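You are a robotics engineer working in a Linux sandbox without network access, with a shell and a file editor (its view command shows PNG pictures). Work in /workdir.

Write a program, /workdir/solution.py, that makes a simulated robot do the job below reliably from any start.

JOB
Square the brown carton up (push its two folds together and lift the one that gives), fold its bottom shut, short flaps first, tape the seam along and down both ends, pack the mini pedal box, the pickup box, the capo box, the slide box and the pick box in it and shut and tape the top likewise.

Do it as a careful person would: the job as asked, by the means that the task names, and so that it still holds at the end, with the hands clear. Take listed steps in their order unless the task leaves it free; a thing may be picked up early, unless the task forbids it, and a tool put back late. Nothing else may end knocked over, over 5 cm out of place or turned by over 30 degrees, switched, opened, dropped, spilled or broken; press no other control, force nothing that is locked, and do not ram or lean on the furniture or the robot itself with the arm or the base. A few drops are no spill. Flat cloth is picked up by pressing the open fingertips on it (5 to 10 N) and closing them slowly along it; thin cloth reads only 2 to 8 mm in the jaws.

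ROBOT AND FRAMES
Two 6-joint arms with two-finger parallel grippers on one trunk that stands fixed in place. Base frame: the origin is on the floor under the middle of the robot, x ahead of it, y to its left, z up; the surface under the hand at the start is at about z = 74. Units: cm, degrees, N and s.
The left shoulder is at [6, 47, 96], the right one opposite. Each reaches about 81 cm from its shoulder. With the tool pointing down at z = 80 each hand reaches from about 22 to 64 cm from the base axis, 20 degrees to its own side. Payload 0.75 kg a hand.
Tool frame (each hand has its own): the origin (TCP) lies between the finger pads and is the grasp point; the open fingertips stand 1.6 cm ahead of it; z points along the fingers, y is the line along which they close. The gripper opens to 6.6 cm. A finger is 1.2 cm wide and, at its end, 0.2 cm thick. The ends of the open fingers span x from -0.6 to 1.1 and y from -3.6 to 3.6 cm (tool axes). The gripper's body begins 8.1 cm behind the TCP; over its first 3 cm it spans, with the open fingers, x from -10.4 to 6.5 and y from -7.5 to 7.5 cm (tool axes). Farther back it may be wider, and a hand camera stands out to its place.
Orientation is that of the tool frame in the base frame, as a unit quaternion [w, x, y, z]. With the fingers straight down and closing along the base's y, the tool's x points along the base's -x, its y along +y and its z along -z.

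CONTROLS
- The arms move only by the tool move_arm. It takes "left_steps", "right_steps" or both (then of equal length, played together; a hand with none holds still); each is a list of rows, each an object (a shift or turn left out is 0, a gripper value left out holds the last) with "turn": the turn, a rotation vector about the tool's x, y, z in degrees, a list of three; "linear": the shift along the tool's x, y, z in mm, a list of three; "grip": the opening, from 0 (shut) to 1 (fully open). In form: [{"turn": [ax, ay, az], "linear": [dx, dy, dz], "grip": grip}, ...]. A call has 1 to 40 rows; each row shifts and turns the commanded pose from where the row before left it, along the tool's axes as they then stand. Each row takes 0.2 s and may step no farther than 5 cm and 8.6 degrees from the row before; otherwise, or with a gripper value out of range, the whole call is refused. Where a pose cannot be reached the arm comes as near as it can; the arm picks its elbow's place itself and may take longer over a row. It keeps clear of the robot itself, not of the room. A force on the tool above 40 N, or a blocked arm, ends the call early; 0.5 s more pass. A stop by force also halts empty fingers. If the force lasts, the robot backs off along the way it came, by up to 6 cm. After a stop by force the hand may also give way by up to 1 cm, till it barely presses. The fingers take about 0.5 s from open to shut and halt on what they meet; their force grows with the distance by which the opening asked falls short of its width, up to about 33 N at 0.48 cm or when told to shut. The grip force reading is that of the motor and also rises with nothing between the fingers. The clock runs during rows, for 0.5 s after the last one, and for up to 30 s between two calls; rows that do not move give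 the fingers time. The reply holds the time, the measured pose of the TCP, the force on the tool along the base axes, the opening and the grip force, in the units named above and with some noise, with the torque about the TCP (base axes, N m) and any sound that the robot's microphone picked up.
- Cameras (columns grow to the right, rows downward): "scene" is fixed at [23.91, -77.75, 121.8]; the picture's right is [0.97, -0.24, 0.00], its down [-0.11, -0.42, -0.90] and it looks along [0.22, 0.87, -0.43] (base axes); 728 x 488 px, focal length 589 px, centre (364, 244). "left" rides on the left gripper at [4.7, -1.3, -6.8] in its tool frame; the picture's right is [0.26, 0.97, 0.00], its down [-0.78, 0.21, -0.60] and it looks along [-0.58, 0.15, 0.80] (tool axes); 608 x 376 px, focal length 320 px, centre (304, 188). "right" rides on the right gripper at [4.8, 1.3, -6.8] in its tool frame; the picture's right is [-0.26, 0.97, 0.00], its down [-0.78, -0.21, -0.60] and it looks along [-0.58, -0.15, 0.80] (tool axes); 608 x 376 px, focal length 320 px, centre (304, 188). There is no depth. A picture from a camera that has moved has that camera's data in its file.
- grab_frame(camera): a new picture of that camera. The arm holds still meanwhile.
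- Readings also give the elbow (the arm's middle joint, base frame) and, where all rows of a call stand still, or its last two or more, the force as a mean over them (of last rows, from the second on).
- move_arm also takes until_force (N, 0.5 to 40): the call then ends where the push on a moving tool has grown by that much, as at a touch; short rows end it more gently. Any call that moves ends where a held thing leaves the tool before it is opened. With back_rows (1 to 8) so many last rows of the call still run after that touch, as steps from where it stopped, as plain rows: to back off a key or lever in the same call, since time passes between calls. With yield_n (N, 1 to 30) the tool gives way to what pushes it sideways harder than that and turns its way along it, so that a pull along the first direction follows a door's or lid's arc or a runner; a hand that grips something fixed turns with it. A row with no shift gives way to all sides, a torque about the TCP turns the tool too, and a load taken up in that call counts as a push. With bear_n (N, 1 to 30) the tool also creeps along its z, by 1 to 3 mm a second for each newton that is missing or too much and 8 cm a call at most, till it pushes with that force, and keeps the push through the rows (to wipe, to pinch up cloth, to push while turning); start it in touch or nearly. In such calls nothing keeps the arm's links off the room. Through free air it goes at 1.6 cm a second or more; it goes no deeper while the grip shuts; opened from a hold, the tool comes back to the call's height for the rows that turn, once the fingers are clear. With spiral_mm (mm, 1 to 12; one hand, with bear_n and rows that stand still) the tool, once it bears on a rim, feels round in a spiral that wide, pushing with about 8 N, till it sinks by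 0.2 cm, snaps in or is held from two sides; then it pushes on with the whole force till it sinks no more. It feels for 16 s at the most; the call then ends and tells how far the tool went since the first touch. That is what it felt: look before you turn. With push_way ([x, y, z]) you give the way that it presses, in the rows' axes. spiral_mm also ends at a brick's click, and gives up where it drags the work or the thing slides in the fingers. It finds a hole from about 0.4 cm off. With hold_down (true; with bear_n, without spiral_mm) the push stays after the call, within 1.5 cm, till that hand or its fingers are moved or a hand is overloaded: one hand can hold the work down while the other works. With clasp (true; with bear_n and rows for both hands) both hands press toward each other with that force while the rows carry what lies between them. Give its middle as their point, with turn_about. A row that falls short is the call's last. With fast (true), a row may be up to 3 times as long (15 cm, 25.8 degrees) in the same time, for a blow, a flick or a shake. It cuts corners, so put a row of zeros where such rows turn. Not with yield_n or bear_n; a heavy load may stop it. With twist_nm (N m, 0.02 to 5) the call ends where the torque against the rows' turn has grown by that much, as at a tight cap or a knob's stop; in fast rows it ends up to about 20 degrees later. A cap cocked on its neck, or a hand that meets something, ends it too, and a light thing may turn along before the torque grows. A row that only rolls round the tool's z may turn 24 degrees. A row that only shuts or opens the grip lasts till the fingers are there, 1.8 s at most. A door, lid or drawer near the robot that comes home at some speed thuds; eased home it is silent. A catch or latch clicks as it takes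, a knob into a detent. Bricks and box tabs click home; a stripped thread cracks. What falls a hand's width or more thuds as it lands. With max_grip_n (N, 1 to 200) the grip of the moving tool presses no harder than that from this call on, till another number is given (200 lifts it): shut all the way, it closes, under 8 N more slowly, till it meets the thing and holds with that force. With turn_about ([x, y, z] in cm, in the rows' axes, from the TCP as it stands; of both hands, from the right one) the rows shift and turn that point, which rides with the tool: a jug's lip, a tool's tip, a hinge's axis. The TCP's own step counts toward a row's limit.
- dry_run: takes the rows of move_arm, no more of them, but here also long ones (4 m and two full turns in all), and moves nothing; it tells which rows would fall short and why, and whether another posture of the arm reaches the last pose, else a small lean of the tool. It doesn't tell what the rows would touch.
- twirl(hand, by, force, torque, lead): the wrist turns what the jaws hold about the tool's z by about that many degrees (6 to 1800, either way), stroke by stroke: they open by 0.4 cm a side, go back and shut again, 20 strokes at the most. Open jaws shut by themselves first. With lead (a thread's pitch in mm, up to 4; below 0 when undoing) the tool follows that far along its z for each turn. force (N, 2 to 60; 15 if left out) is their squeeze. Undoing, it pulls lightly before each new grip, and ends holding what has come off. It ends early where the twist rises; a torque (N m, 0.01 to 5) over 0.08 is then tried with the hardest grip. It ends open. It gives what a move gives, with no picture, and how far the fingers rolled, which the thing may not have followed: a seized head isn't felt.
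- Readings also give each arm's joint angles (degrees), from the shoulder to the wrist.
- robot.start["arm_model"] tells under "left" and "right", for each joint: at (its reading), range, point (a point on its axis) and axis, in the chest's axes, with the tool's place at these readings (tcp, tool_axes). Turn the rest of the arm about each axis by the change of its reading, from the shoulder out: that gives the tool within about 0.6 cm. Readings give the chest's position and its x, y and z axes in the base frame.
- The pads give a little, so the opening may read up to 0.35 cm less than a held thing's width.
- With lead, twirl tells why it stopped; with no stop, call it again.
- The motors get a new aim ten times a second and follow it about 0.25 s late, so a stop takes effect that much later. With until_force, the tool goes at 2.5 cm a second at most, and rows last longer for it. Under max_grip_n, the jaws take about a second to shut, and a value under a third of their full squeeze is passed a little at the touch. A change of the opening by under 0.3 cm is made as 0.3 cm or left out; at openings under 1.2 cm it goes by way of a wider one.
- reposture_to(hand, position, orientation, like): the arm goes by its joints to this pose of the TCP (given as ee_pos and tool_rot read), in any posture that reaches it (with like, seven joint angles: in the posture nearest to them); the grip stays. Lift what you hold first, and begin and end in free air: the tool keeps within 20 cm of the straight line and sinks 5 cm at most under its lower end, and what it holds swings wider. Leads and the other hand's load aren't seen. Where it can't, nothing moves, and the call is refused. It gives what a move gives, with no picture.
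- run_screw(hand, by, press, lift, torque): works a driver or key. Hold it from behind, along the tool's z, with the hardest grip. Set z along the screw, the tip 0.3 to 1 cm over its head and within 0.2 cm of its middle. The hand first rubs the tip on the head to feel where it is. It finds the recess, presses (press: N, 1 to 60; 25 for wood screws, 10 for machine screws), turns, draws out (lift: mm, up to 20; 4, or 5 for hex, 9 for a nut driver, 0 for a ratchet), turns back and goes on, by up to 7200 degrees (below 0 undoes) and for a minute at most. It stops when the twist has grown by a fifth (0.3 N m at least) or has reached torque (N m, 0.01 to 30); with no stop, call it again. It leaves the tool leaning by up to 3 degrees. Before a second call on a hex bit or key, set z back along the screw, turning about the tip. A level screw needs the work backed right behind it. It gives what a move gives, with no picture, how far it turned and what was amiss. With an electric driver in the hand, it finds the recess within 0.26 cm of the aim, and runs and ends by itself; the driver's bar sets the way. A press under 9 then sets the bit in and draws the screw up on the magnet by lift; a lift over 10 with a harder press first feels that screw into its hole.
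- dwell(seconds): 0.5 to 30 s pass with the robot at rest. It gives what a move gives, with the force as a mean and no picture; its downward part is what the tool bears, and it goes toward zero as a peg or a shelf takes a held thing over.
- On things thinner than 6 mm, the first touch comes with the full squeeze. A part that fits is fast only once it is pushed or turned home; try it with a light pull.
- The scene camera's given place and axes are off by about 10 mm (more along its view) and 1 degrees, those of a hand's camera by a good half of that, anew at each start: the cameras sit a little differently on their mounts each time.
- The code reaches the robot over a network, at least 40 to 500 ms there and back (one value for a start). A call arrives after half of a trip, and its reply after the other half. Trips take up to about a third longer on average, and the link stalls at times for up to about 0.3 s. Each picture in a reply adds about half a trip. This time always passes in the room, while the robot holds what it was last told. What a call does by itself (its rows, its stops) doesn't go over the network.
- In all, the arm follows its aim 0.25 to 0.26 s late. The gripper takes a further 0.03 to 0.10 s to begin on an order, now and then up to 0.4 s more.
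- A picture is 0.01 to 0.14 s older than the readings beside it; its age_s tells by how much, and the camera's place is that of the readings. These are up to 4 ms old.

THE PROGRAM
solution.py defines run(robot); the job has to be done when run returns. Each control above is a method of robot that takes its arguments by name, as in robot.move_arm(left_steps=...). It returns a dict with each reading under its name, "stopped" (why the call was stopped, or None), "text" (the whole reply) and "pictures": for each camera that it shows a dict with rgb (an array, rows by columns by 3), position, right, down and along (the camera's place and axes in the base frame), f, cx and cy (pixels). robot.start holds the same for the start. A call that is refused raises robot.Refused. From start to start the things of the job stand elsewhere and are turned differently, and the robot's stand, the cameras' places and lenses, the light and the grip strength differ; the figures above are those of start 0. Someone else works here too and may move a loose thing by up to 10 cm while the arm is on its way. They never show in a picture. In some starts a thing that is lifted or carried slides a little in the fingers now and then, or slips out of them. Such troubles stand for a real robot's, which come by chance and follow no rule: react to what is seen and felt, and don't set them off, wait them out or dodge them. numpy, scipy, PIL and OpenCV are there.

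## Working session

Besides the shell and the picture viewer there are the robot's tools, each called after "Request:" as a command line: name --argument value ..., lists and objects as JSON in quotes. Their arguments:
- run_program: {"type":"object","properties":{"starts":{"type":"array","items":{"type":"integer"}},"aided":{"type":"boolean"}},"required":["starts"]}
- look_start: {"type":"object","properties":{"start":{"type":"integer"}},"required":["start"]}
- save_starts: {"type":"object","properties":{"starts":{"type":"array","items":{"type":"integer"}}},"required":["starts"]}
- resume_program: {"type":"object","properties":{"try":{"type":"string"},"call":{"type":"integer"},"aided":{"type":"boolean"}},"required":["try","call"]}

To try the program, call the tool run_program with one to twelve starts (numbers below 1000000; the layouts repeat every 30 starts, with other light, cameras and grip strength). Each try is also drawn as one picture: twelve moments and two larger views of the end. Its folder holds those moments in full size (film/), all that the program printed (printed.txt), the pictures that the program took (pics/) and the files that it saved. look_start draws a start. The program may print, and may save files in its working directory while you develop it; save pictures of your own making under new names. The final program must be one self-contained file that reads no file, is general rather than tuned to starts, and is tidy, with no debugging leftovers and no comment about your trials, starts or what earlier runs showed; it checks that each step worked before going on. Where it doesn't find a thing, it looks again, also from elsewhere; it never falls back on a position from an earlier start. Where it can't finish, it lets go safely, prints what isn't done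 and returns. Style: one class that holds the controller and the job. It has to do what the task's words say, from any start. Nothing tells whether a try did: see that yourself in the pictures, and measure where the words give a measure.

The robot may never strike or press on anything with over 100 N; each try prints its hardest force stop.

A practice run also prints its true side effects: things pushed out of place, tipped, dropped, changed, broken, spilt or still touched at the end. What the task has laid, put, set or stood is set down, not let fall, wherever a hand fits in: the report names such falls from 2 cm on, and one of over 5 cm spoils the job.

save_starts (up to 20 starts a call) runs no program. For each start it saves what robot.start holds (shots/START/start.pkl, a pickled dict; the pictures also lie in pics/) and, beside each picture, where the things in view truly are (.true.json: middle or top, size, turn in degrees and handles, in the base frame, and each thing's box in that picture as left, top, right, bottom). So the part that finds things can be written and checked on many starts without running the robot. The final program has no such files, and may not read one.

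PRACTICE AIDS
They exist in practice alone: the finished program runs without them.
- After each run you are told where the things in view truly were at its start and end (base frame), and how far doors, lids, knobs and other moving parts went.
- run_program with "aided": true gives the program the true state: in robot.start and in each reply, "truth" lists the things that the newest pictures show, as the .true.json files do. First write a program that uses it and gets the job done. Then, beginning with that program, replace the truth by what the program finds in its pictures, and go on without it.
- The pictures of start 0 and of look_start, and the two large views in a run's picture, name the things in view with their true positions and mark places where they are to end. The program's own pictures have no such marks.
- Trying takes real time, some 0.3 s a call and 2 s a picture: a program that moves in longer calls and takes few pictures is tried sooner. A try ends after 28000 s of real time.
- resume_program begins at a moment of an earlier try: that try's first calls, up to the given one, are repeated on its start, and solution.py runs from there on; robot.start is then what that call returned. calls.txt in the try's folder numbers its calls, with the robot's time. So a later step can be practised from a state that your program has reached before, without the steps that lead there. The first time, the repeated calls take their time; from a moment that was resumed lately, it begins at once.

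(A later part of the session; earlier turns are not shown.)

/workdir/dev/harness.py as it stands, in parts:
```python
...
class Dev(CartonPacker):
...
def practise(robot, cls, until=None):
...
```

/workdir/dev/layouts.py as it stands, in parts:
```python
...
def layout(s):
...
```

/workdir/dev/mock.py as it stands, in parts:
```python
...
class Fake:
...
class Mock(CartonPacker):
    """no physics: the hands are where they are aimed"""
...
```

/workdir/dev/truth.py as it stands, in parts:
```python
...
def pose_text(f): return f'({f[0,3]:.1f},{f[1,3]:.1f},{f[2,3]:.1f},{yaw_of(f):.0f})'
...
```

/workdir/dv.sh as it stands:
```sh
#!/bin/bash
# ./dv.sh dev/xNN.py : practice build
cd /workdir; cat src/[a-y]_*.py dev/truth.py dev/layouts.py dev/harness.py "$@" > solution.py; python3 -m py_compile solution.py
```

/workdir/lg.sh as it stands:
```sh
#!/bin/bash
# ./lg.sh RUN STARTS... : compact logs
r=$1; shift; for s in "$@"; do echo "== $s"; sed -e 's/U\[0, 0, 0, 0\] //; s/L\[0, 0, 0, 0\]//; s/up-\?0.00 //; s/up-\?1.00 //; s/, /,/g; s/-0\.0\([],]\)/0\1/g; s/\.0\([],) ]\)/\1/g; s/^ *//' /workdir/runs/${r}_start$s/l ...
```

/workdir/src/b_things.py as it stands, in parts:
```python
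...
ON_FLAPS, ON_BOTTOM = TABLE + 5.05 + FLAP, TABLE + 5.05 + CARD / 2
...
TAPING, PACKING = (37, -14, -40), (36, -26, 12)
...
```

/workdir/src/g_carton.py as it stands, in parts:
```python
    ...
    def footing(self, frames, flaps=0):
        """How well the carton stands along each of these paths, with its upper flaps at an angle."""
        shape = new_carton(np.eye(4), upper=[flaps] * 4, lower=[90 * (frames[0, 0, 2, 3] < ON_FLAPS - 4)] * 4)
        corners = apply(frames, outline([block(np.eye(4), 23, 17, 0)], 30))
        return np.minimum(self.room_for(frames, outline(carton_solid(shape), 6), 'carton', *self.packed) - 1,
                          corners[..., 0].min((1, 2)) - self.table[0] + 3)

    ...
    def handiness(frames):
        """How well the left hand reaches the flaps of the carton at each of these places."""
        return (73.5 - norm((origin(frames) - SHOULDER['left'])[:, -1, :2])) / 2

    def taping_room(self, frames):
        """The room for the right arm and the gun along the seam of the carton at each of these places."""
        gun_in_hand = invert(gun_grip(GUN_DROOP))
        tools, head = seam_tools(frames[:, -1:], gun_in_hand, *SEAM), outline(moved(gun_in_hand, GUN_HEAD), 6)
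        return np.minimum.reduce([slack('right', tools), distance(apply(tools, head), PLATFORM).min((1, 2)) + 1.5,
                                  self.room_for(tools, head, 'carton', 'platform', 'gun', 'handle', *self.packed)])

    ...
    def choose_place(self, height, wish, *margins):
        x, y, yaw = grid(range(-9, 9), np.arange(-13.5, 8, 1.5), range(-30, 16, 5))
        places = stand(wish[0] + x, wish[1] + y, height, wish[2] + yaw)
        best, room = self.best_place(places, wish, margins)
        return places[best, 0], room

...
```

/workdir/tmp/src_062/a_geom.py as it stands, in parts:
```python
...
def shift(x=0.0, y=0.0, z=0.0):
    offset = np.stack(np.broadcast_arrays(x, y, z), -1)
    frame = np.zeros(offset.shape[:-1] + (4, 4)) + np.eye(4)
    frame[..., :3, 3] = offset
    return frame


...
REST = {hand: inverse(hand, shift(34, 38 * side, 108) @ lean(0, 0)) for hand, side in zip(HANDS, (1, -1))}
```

```bash
cd /workdir; SKIP='  box|^box|gripped' ./lg.sh 063 0 | sed -e 's/L\[90,90,90,90\]//; s/sh90 //' | cut -c1-330
```

```text
== 0
251 pinch 0.28 e [-0.1,0.2,0] [-0.1,0.1,-0.2] F [6,-2,1] [-1,-8,6] (38.6,-13.7,82.5,-91) up0.02 U[1,0,-8,0] 
254 stood 0.24 e [-0.2,0.3,0] [0,0.1,0.1] F [4,-1,0] [2,2,6] (36.5,-26.1,79.5,-169) U[0,0,1,0] 
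carton (36.6,-26.1,79.2,11) U[1,0,0,0] 
266 pinch 0.22 e [0,0.1,-0.2] [0,0,0] F [7,-2,2] [-2,0,5] (36.7,-26.3,79.3,11) U[1,0,0,0] 
268 towed e [0,0.1,-0.2] [0,0,0] F [6,-3,1] [-1,0,6] (36.7,-26.3,79.3,11) U[1,0,0,0] 
271 half e [-0.1,0.2,-0.2] [0.8,-0.1,1.5] F [5,-2,1] [-10,-3,23] (36.7,-26.5,79.7,11) U[-37,0,0,0] 
273 bent e [-0.1,0.2,-0.1] [0.5,-0.2,1.5] F [5,-1,0] [-9,0,27] (36.7,-26.3,79.3,11) U[-85,0,0,0] 
275 bent e [-0.1,0.2,-0.1] [0.6,-0.2,1.5] F [4,-1,0] [-7,-2,25] (36.7,-26.3,79.4,11) U[-85,0,0,0] 
carton (36.6,-26.4,79.3,11) U[-40,0,0,0] 
296 down pickup box e [-0.2,-0.1,0.1] [0,0.1,0.5] F [-3,5,5] [3,0,-3] (36.6,-26.4,79.3,11) U[-40,0,0,0] 
310 down pickup box e [-0.3,0.2,0] [-0.1,-0.2,-0.2] F [5,-2,0] [-2,-1,4] (36.6,-26.4,79.3,11) U[-40,0,0,0] 
313 packed pickup box pickup(6.6,-1.9,-2.9,90)t0 e [-0.3,0.2,0] [0,-0.1,-0.1] F [4,-1,1] [1,-1,-7] (36.7,-26.4,79.3,11) U[-40,0,0,0] 
326 down slide box pickup(6.6,-1.9,-2.9,90)t0 e [-0.1,-0.1,0.2] [0,0.2,0.5] F [1,-1,2] [2,1,0] (36.7,-26.4,79.3,11) U[-40,0,0,0] 
340 down slide box pickup(6.6,-1.9,-2.9,90)t0 e [-0.1,0.2,0] [-0.1,-0.1,0] F [5,-1,0] [1,2,3] (36.7,-26.4,79.3,11) U[-40,0,0,0] 
343 packed slide box pickup(6.6,-1.9,-2.9,90)t0 slide (-6.3,-2.2,-3,-90)t0 e [-0.2,0.2,0.1] [0.1,0,0] F [5,-2,0] [0,0,-6] (36.7,-26.4,79.3,11) U[-40,0,0,0] 
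356 down mini pedal box pickup(6.6,-1.9,-2.9,90)t0 slide (-6.3,-2.2,-3,-90)t0 e [-0.1,-0.1,-0.1] [0,0,0] F [4,-5,3] [5,2,1] (36.7,-26.4,79.3,11) U[-40,0,0,0] 
370 down mini pedal box pickup(6.6,-1.9,-2.9,90)t0 slide (-6.3,-2.2,-3,-90)t0 e [-0.3,0.3,-0.1] [0,0,-0.1] F [5,-2,-1] [2,1,4] (36.7,-26.4,79.3,11) U[-40,0,0,0] 
373 packed mini pedal box pickup(6.6,-1.9,-3,90)t0 slide (-6.3,-2.2,-3,-90)t0 mini p(0.2,-1.6,-2.7,90)t0 e [-0.3,0.3,-0.1] [0,-0.1,-0.2] F [3,-1,-1] [1,0,-7] (36.7,-26.4,79.3,11) U[-40,0,0,0] 
386 down capo box pickup(6.6,-1.9,-3,90)t0 slide (-6.3,-2.2,-3,-90)t0 mini p(0.2,-1.6,-2.7,90)t0 e [0,0,0] [-0.1,0.2,0.5] F [-3,8,6] [4,2,-2] (36.7,-26.4,79.3,11) U[-40,0,0,0] 
400 down capo box pickup(6.6,-1.9,-3,90)t0 slide (-6.3,-2.2,-3,-90)t0 mini p(0.2,-1.6,-2.7,90)t0 e [-0.1,0.5,-0.3] [0,-0.1,0] F [4,-1,0] [1,1,4] (36.7,-26.4,79.3,11) U[-40,0,0,0] 
403 packed capo box pickup(6.6,-1.9,-3,90)t0 slide (-6.3,-2.2,-3,-90)t0 mini p(0.2,-1.6,-2.7,90)t0 capo b(0.4,-1.8,0.7,-91)t0 e [-0.1,0.5,-0.2] [0.1,-0.1,0] F [4,-1,1] [0,0,-7] (36.7,-26.4,79.3,11) U[-40,0,0,0] 
416 down pick box pickup(6.6,-1.9,-3,90)t0 slide (-6.3,-2.2,-3,-90)t0 mini p(0.2,-1.6,-2.7,90)t0 capo b(0.4,-1.8,0.7,-91)t0 e [-0.1,0.1,0.2] [-0.2,0,0.1] F [-3,11,4] [3,2,-1] (36.7,-26.4,79.3,11) U[-40,0,0,0] 
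430 down pick box pickup(6.6,-1.9,-3,90)t0 slide (-6.3,-2.2,-3,-90)t0 mini p(0.2,-1.6,-2.7,90)t0 capo b(0.4,-1.8,0.7,-91)t0 e [0,0.1,0.1] [0,-0.2,0] F [5,-2,0] [1,1,4] (36.7,-26.4,79.3,11) U[-40,0,0,0] 
433 packed pick box pickup(6.6,-1.9,-3,90)t0 slide (-6.3,-2.2,-3,-90)t0 mini p(0.2,-1.6,-2.7,90)t0 capo b(0.4,-1.8,0.7,-91)t0 pick b(0.4,-1.8,2.9,-92)t0 e [0,0.1,0.1] [0,-0.2,-0.1] F [4,-2,0] [2,1,-7] (36.7,-26.4,79.3,11) U[-40,0,0,0] 
carton (36.7,-26.4,79.3,11) U[-40,0,0,0] 
443 pinch 0.24 pickup(6.6,-1.9,-3,90)t0 slide (-6.3,-2.2,-3,-90)t0 mini p(0.2,-1.7,-2.7,90)t0 capo b(0.4,-1.8,0.7,-91)t0 pick b(0.4,-1.8,2.9,-91)t0 e [-0.3,0.1,-0.3] [-0.1,0.2,-0.2] F [6,-3,1] [-1,-1,5] (36.6,-26.4,79.3,11) U[-40,0,0,0] 
445 towed pickup(6.6,-1.9,-3,91)t0 slide (-6.3,-2.2,-2.9,-90)t0 mini p(0.2,-1.6,-2.7,90)t0 capo b(0.5,-1.8,0.7,-91)t0 pick b(0.4,-1.8,2.9,-91)t0 e [-0.3,0.2,-0.3] [0.1,0,-0.1] F [5,-2,0] [11,1,-2] (38.3,-14,79.3,-40) U[-40,0,0,0] 
448 half pickup(6.6,-1.8,-3,90)t0 slide (-6.3,-2.1,-2.9,-91)t0 mini p(0.2,-1.6,-2.7,89)t0 capo b(0.5,-1.8,0.7,-91)t0 pick b(0.4,-1.8,2.9,-92)t0 e [-0.4,0.2,-0.2] [0.1,0.1,0.3] F [5,-2,1] [-7,-8,4] (38.4,-13.9,79.3,-40) U[2,0,0,0] 
450 bent pickup(6.6,-1.9,-2.9,90)t0 slide (-6.3,-2.1,-2.9,-91)t0 mini p(0.2,-1.7,-2.6,89)t0 capo b(0.5,-1.8,0.8,-92)t0 pick b(0.5,-1.8,3,-92)t0 e [-0.4,0.2,-0.2] [0.1,0.1,0.4] F [4,-2,0] [-15,-16,5] (38.4,-13.9,79.2,-40) U[46,0,0,0] 
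452 bent pickup(6.6,-1.8,-2.9,90)t0 slide (-6.3,-2.2,-2.9,-91)t0 mini p(0.2,-1.6,-2.7,89)t0 capo b(0.5,-1.8,0.7,-91)t0 pick b(0.5,-1.8,2.9,-92)t0 e [-0.4,0.2,-0.2] [0.1,0.2,0.4] F [2,-1,-1] [-7,-9,6] (38.4,-13.8,79.2,-40) U[46,0,0,0] 
carton (38.4,-13.9,79.2,-40) 
466 shorts pickup(6.6,-1.9,-2.9,90)t0 slide (-6.2,-2.2,-2.9,-91)t0 mini p(0.3,-1.7,-2.7,89)t0 capo b(0.5,-1.7,0.7,-91)t0 pick b(0.4,-1.8,2.9,-92)t0 e [0.6,-0.4,1.3] [-0.6,1.6,0.5] F [9,-15,1] [-16,0,10] (38.6,-14,79.2,-40) U[0,137,0,133] 
carton (38.6,-14.2,79.2,-41) U[0,83,0,80] 
477 half pickup(6.6,-1.9,-2.9,91)t0 slide (-6.3,-2.2,-2.9,-90)t0 mini p(0.2,-1.6,-2.7,90)t0 capo b(0.4,-1.7,0.7,-91)t0 pick b(0.4,-1.8,2.9,-91)t0 e [2.8,1.5,0.6] [-0.3,0,0] F [2,16,6] [-10,-14,5] (39.2,-13.6,79.2,-45) U[22,84,17,82] 
```

View /workdir/runs/063_start0/film.png

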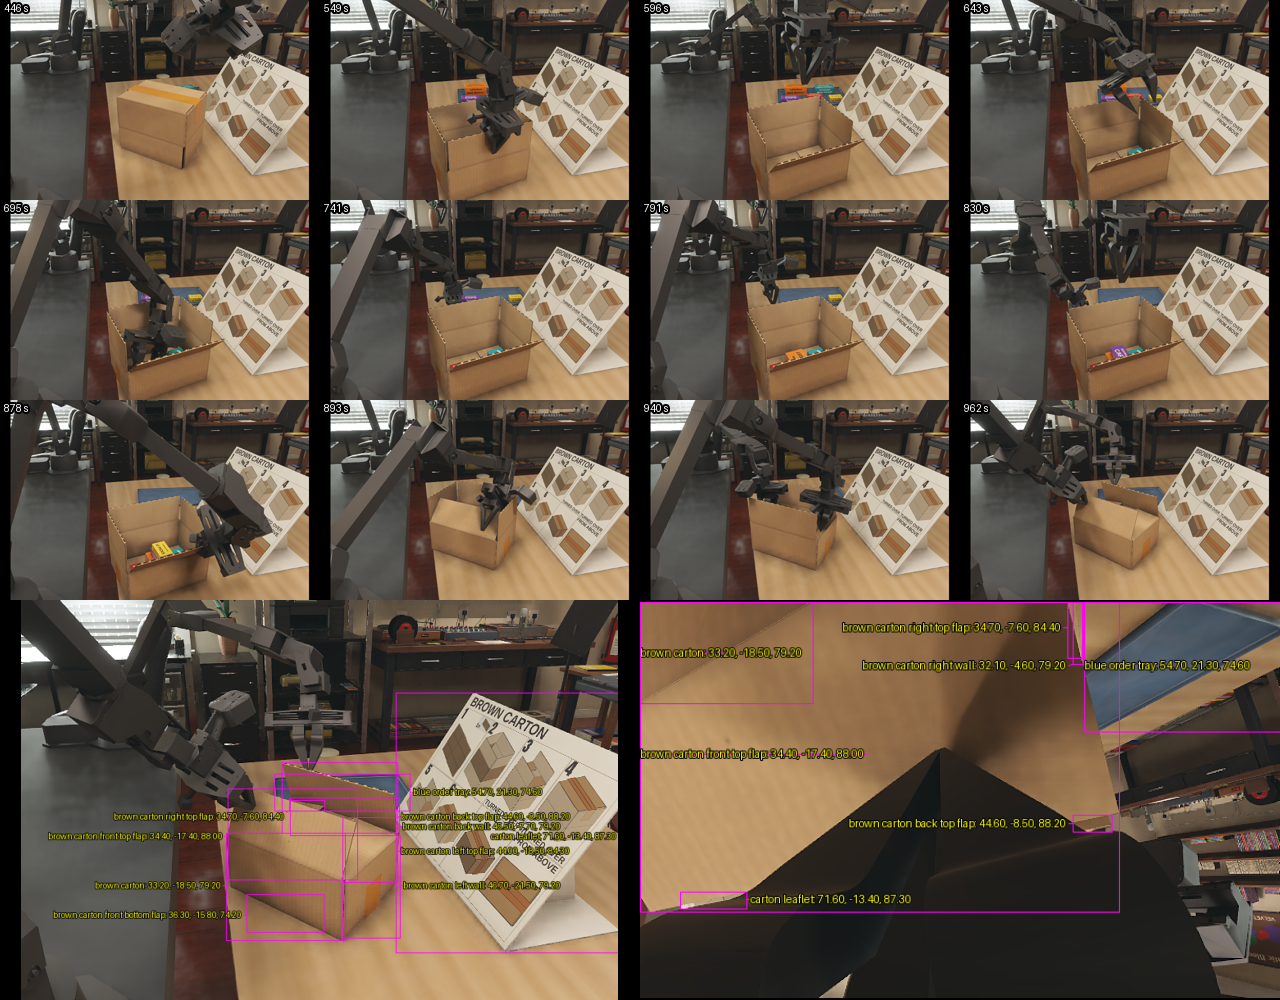

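```bash
cd /workdir
cat > dev/x5.py <<'E'
class X(Dev):
    NOTES = ('shorts', 'half', 'bent', 'x')
    def wait(s, t):
        if s.step == 'short2' and t == 10:
            for d in (1, 4, 10, 15): super().wait(d); s.note('x', d)
        else: super().wait(t)
    def fold_short_flaps(s):
        super().fold_short_flaps(); s.note('x'); super().wait(10); s.note('x')
    def note(s, *a):
        p, s.packed = s.packed, []; super().note(*a); s.packed = p
        if a[0] == 'half':
            for i in range(8): Dev.wait(s, 3); s.note('x', i)
def run(robot): practise(robot, X)
E
./dv.sh dev/x5.py
```

```text
(no output)
```

Request:
resume_program --try "063_start0" --call 461 --aided true

```text
start 0: the program ran to its end; ended at 1166 s after 102 calls; force stops 0; side effects: none; picture: runs/064_start0/film.png
truly, at the start (base frame, cm): brown carton middle [43.8, -6.6, 74.2], turned -98.0 degrees; mini pedal box middle [48.1, 26.8, 76.6], turned -7.0 degrees; brown carton inside top [39.4, -6.0, 82.3], turned -98.0 degrees; pickup box middle [62.0, 25.0, 76.0], turned -7.0 degrees; capo box middle [44.0, 18.0, 75.6], turned -9.0 degrees; slide box middle [54.7, 16.7, 76.0], turned -9.0 degrees; pick box middle [64.4, 15.5, 75.4], turned -6.0 degrees; brown carton front bottom flap middle [34.8, -5.3, 74.2], turned to 0.0 degrees (shut 90.0, open 0.0); brown carton left bottom flap middle [35.6, -2.4, 74.8], turned to 0.0 degrees (shut 90.0, open 0.0); brown carton back bottom flap middle [32.5, -21.2, 75.1], turned to 0.0 degrees (shut 90.0, open 0.0); brown carton left wall middle [44.2, -3.7, 74.8], turned to 2.0 degrees (shut 90.0, open 0.0); brown carton back wall middle [41.5, -22.5, 75.1], turned to 178.0 degrees (shut 90.0, open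 0.0); brown carton right bottom flap middle [32.4, -24.2, 74.5], turned to -0.0 degrees (shut 90.0, open 0.0); brown carton right wall middle [41.1, -25.5, 74.5], turned to 2.0 degrees (shut 90.0, open 0.0); brown carton left top flap middle [52.9, -4.9, 74.8], turned to 0.0 degrees (shut 90.0, open 0.0); brown carton front top flap middle [52.9, -8.0, 74.2], turned to 0.0 degrees (shut 90.0, open 0.0)
truly, at the end (base frame, cm): brown carton middle [33.3, -19.8, 79.2], turned 137.0 degrees; brown carton left top flap middle [44.0, -18.6, 83.9], turned to 90.0 degrees (shut 90.0, open 0.0); brown carton back top flap middle [41.6, -10.7, 84.3], turned to 90.3 degrees (shut 90.0, open 0.0); brown carton front top flap middle [36.0, -16.8, 84.3], turned to 90.2 degrees (shut 90.0, open 0.0); brown carton right top flap middle [33.6, -8.9, 83.9], turned to 90.0 degrees (shut 90.0, open 0.0); brown carton back wall middle [44.3, -7.7, 79.2], turned to 90.3 degrees (shut 90.0, open 0.0); red tape gun middle [44.0, -41.9, 76.9], turned -15.0 degrees; brown carton left wall middle [47.0, -21.3, 79.2], turned to 89.7 degrees (shut 90.0, open 0.0); brown carton right wall middle [30.6, -6.2, 79.2], turned to 89.7 degrees (shut 90.0, open 0.0); blue order tray middle [54.7, 21.3, 74.6], turned -97.0 degrees; carton leaflet middle [71.6, -13.4, 87.3], turned -90.0 degrees
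truly, parts that move: brown carton front bottom flap turns from 90 (shut) to 0 (open) degrees: 0 at the start, 0 to 90.2 on the way, 90 at the end; brown carton left bottom flap turns from 90 (shut) to 0 (open) degrees: 0 at the start, 0 to 89.9 on the way, 89.7 at the end; brown carton back bottom flap turns from 90 (shut) to 0 (open) degrees: 0 at the start, 0 to 90 on the way, 90 at the end; brown carton left wall turns from 90 (shut) to 0 (open) degrees: 2 at the start, 2 to 89.9 on the way, 89.7 at the end; brown carton back wall turns from 90 (shut) to 0 (open) degrees: 178 at the start, 90.1 to 178 on the way, 90.3 at the end; brown carton right bottom flap turns from 90 (shut) to 0 (open) degrees: -0 at the start, -0 to 89.8 on the way, 89.7 at the end; brown carton right wall turns from 90 (shut) to 0 (open) degrees: 2 at the start, 2 to 89.9 on the way, 89.7 at the end; brown carton left top flap turns from 90 (shut) to 0 (open) degrees: 0 at the start, 0 to 136.9 on the way, 90 at the end
resumed /workdir/runs/063_start0/ck_short2.pkl
   grip [-5.1 -2.2 -0.1] phi 55.7 2.17
long2:483@982 drag2:513@1048 gun2:516@1054 inhand2:523@1070 tape2:531@1085 down2:555@1148 end 1165
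```

```bash
cd /workdir; SKIP='  box|^box|gripped' ./lg.sh 064 0 | sed -e 's/L\[90,90,90,90\]//; s/sh90 //; s/pickup(.*pick b([^)]*)t0//' | cut -c1-200
```

```text
== 0
466 x 1 e [0.6,-0.4,1.2] [-0.9,1.4,0.6] F [11,-21,1] [-20,-2,10] (38.5,-13.9,79.2,-40) U[0,137,0,133] 
468 x 4 e [0.6,-0.4,1.2] [-0.8,1.5,0.6] F [9,-16,1] [-17,0,10] (38.5,-14,79.2,-40) U[0,137,0,134] 
470 x 10 e [0.6,-0.4,1.3] [-0.7,1.5,0.6] F [7,-10,0] [-14,1,12] (38.6,-14,79.2,-40) U[0,137,0,134] 
472 x 15 e [0.5,-0.4,1.6] [-0.6,1.5,0.6] F [5,-7,1] [-12,3,11] (38.7,-14,79.2,-40) U[0,137,0,131] 
473 shorts e [0.5,-0.4,1.6] [-0.6,1.5,0.6] F [5,-7,1] [-12,3,11] (38.7,-14,79.2,-40) U[0,137,0,131] 
476 x e [-0.1,-0.1,-0.2] [0,0,-0.2] F [6,-14,-1] [0,-1,-6] (38.7,-14.2,79.2,-41) U[0,83,0,81] 
478 x e [-0.2,0,0.1] [0.1,0,0.3] F [3,-9,-3] [6,3,-3] (38.7,-14.2,79.2,-41) U[0,83,0,81] 
carton (38.7,-14.2,79.2,-41) U[0,83,0,81] 
487 half e [2.4,1.2,0.5] [-0.2,0,0] F [0,16,4] [-9,-13,5] (39.2,-13.6,79.2,-44) U[25,84,20,83] 
489 x 0 e [1.5,0.6,0.4] [-0.1,0.1,-0.1] F [-1,10,3] [-7,-8,2] (38.9,-13.7,79.2,-43) U[30,85,26,84] 
491 x 1 e [1.3,0.5,0.4] [-0.1,0.2,0] F [0,9,3] [-5,-7,2] (38.9,-13.7,79.2,-43) U[30,85,27,85] 
493 x 2 e [1.3,0.4,0.3] [-0.1,0.2,0] F [0,8,4] [-4,-7,3] (38.8,-13.7,79.2,-43) U[31,85,28,85] 
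495 x 3 e [1.2,0.4,0.3] [0,0.2,0] F [0,7,3] [-3,-5,2] (38.8,-13.7,79.2,-43) U[31,85,28,85] 
497 x 4 e [1.2,0.3,0.3] [0,0.2,0] F [2,6,4] [-3,-5,3] (38.8,-13.7,79.2,-43) U[31,85,29,85] 
499 x 5 e [1.1,0.3,0.2] [0,0.3,0] F [2,6,3] [-3,-4,2] (38.8,-13.7,79.2,-43) U[31,85,29,85] 
501 x 6 e [1.1,0.3,0.2] [0,0.3,0] F [2,5,4] [-3,-3,1] (38.8,-13.7,79.2,-43) U[31,85,30,85] 
503 x 7 e [1.1,0.2,0.2] [0,0.3,0] F [2,4,3] [-2,-2,2] (38.8,-13.7,79.2,-43) U[32,85,30,85] 
506 bent e [0.6,-0.2,1.7] [0.4,0.7,1.8] F [3,2,16] [0,-1,21] (38.8,-13.7,79.2,-43) U[90,91,90,91] 
carton (38.8,-13.7,79.2,-43) U[53,88,53,88] 
carton (38.8,-13.7,79.2,-43) U[90,90,90,90] 
```

View /workdir/runs/064_start0/film.png

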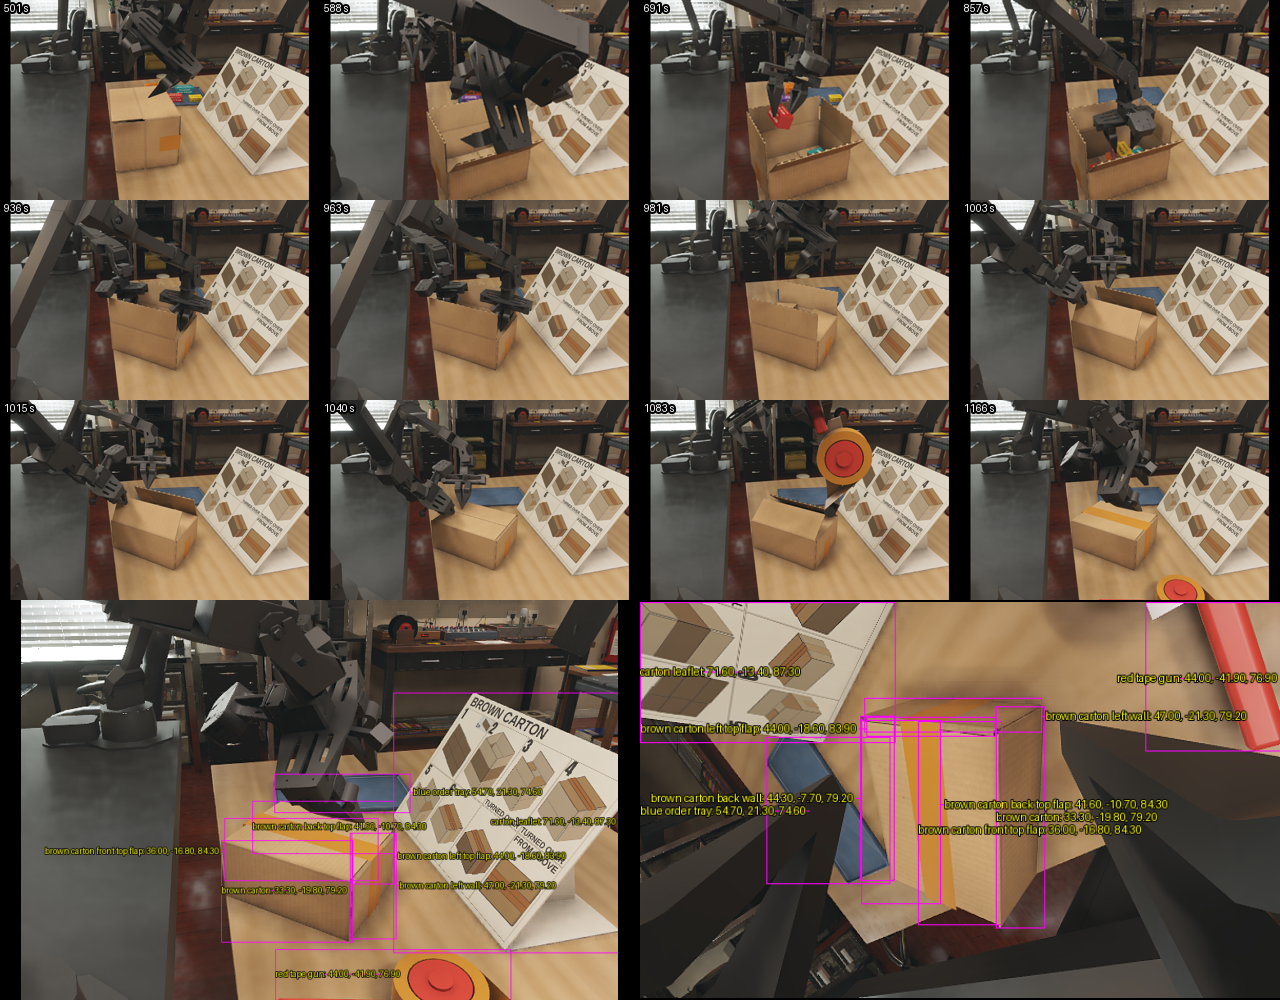

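```bash
cd /workdir
cat > tmp/r5.py <<'E'
import sys; sys.argv=['x']; exec(open('/workdir/dev/mock.py').read().split("if __name__")[0])
for n in range(30):
    j=Mock(Fake(n)); w=layout(n); j.aim=dict(REST)
    for k in ('carton', 'gun', 'tray', 'leaflet', 'table', 'boxes'): setattr(j, k, getattr(w, k))
    j.gun=shift(0,min(0,-52-j.gun[1,3]))@j.gun; out=[]
    for h in (ON_FLAPS,ON_BOTTOM):
        if h==ON_BOTTOM: j.boxes={}
        p,r=j.choose_place(h,TAPING,j.taping_room,j.handiness); P=p[None,None]
        out+=[pose_text(p),'%.1f(f%.1f t%.1f h%.1f)'%(r,j.footing(P)[0],j.taping_room(P)[0],j.handiness(P)[0])]
    print(n,w.table[0],round(w.leaflet[0,3]),*out)
E
OMP_NUM_THREADS=1 python3 tmp/r5.py
```

```text
0 24.5 62 (38.0,-14.0,87.1,-40) 2.2(f2.2 t3.8 h2.3) (38.0,-14.0,79.2,-40) 2.2(f2.2 t2.6 h2.3)
1 25 62 (38.0,-14.0,87.1,-40) 1.7(f1.7 t3.8 h2.3) (38.0,-14.0,79.2,-40) 1.7(f1.7 t2.6 h2.3)
2 21 58 (37.0,-14.0,87.1,-40) 2.5(f3.7 t4.3 h2.5) (37.0,-14.0,79.2,-40) 2.5(f3.7 t2.5 h2.5)
3 22 62 (37.0,-14.0,87.1,-40) 2.5(f3.7 t4.3 h2.5) (37.0,-14.0,79.2,-40) 2.5(f3.7 t2.5 h2.5)
4 23 60 (37.0,-14.0,87.1,-40) 2.5(f2.7 t4.3 h2.5) (37.0,-14.0,79.2,-40) 2.5(f2.7 t2.5 h2.5)
5 19 58 (37.0,-14.0,87.1,-40) 2.5(f3.7 t4.3 h2.5) (37.0,-14.0,79.2,-40) 2.5(f3.7 t2.5 h2.5)
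6 19 56 (37.0,-14.0,87.1,-40) 2.5(f3.7 t4.3 h2.5) (37.0,-14.0,79.2,-40) 2.5(f3.7 t2.5 h2.5)
7 23 59 (37.0,-14.0,87.1,-40) 2.5(f2.7 t4.3 h2.5) (37.0,-14.0,79.2,-40) 2.5(f2.7 t2.5 h2.5)
8 15 51 (35.0,-15.5,87.1,-50) 1.4(f1.4 t1.4 h2.3) (35.0,-17.0,79.2,-55) 1.6(f1.6 t2.1 h1.6)
9 17 58 (37.0,-14.0,87.1,-40) 2.5(f3.7 t4.3 h2.5) (37.0,-14.0,79.2,-40) 2.5(f3.7 t2.5 h2.5)
10 17 57 (37.0,-14.0,87.1,-40) 2.5(f3.7 t4.3 h2.5) (37.0,-14.0,79.2,-40) 2.5(f3.7 t2.5 h2.5)
11 22 61 (37.0,-14.0,87.1,-40) 2.5(f3.7 t4.3 h2.5) (37.0,-14.0,79.2,-40) 2.5(f3.7 t2.5 h2.5)
12 19 58 (37.0,-14.0,87.1,-35) 1.7(f1.7 t2.6 h2.5) (37.0,-14.0,79.2,-35) 1.6(f1.7 t1.6 h2.5)
13 15 53 (37.0,-14.0,87.1,-40) 1.5(f1.5 t4.3 h2.5) (36.0,-14.0,79.2,-40) 1.5(f2.3 t1.5 h2.8)
14 21 60 (37.0,-14.0,87.1,-40) 2.5(f3.7 t4.3 h2.5) (37.0,-14.0,79.2,-40) 2.5(f3.7 t2.5 h2.5)
15 24 63 (37.0,-14.0,87.1,-40) 1.7(f1.7 t4.3 h2.5) (37.0,-14.0,79.2,-40) 1.7(f1.7 t2.5 h2.5)
16 14 52 (35.0,-14.0,87.1,-40) 1.7(f1.7 t3.2 h3.0) (35.0,-14.0,79.2,-45) 1.5(f1.8 t1.5 h3.0)
17 18 57 (37.0,-14.0,87.1,-40) 2.5(f3.7 t4.3 h2.5) (37.0,-14.0,79.2,-40) 2.5(f3.7 t2.5 h2.5)
18 14 54 (35.0,-18.5,87.1,-35) 0.9(f0.9 t2.6 h0.9) (34.0,-18.5,79.2,-55) 1.1(f1.3 t2.6 h1.1)
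19 24 64 (37.0,-14.0,87.1,-40) 1.7(f1.7 t4.3 h2.5) (37.0,-14.0,79.2,-40) 1.7(f1.7 t2.5 h2.5)
20 25 64 (38.0,-14.0,87.1,-40) 1.7(f1.7 t3.8 h2.3) (38.0,-14.0,79.2,-40) 1.7(f1.7 t2.6 h2.3)
21 14 52 (35.0,-14.0,87.1,-40) 1.7(f1.7 t3.2 h3.0) (36.0,-14.0,79.2,-50) 1.6(f1.6 t2.0 h2.8)
22 21 57 (37.0,-14.0,87.1,-40) 2.5(f3.7 t4.3 h2.5) (37.0,-14.0,79.2,-40) 2.5(f3.7 t2.5 h2.5)
23 14 51 (35.0,-15.5,87.1,-50) 1.4(f1.4 t1.4 h2.3) (35.0,-17.0,79.2,-55) 1.6(f1.6 t2.1 h1.6)
24 19 57 (37.0,-14.0,87.1,-40) 2.5(f3.7 t4.3 h2.5) (37.0,-14.0,79.2,-40) 2.5(f3.7 t2.5 h2.5)
25 20 56 (37.0,-14.0,87.1,-40) 2.5(f3.7 t4.3 h2.5) (37.0,-14.0,79.2,-40) 2.5(f3.7 t2.5 h2.5)
26 19 57 (37.0,-14.0,87.1,-40) 2.5(f3.7 t4.3 h2.5) (37.0,-14.0,79.2,-40) 2.5(f3.7 t2.5 h2.5)
27 24 62 (37.0,-14.0,87.1,-40) 1.7(f1.7 t4.3 h2.5) (37.0,-14.0,79.2,-40) 1.7(f1.7 t2.5 h2.5)
28 20 58 (37.0,-14.0,87.1,-40) 1.7(f1.7 t4.3 h2.5) (37.0,-14.0,79.2,-40) 1.5(f1.5 t2.5 h2.5)
29 18 57 (37.0,-14.0,87.1,-40) 2.5(f3.7 t4.3 h2.5) (37.0,-14.0,79.2,-40) 2.5(f3.7 t2.5 h2.5)
```

```bash
cd /workdir; ls runs/064_start0 runs/064_start0/pics | head -40; ls runs/064_start0/film
```

```text
runs/064_start0:
calls.txt
ck_down2.pkl
ck_drag2.pkl
ck_gun2.pkl
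ck_inhand2.pkl
ck_long2.pkl
ck_tape2.pkl
film
film.png
log.txt
moves.pkl
pics
printed.txt
shots.pkl
solution.py

runs/064_start0/pics:
525_scene.json
525_scene.png
527_scene.json
527_scene.png
529_scene.json
529_scene.png
531_scene.json
531_scene.png
532_scene.json
532_scene.png
535_scene.json
535_scene.png
537_scene.json
537_scene.png
539_left.json
539_left.png
540_right.json
540_right.png
541_scene.json
541_scene.png
546_scene.json
546_scene.png
00_501s.png
01_588s.png
02_691s.png
03_857s.png
04_936s.png
05_963s.png
06_981s.png
07_1003s.png
08_1015s.png
09_1040s.png
10_1083s.png
11_1166s.png
```

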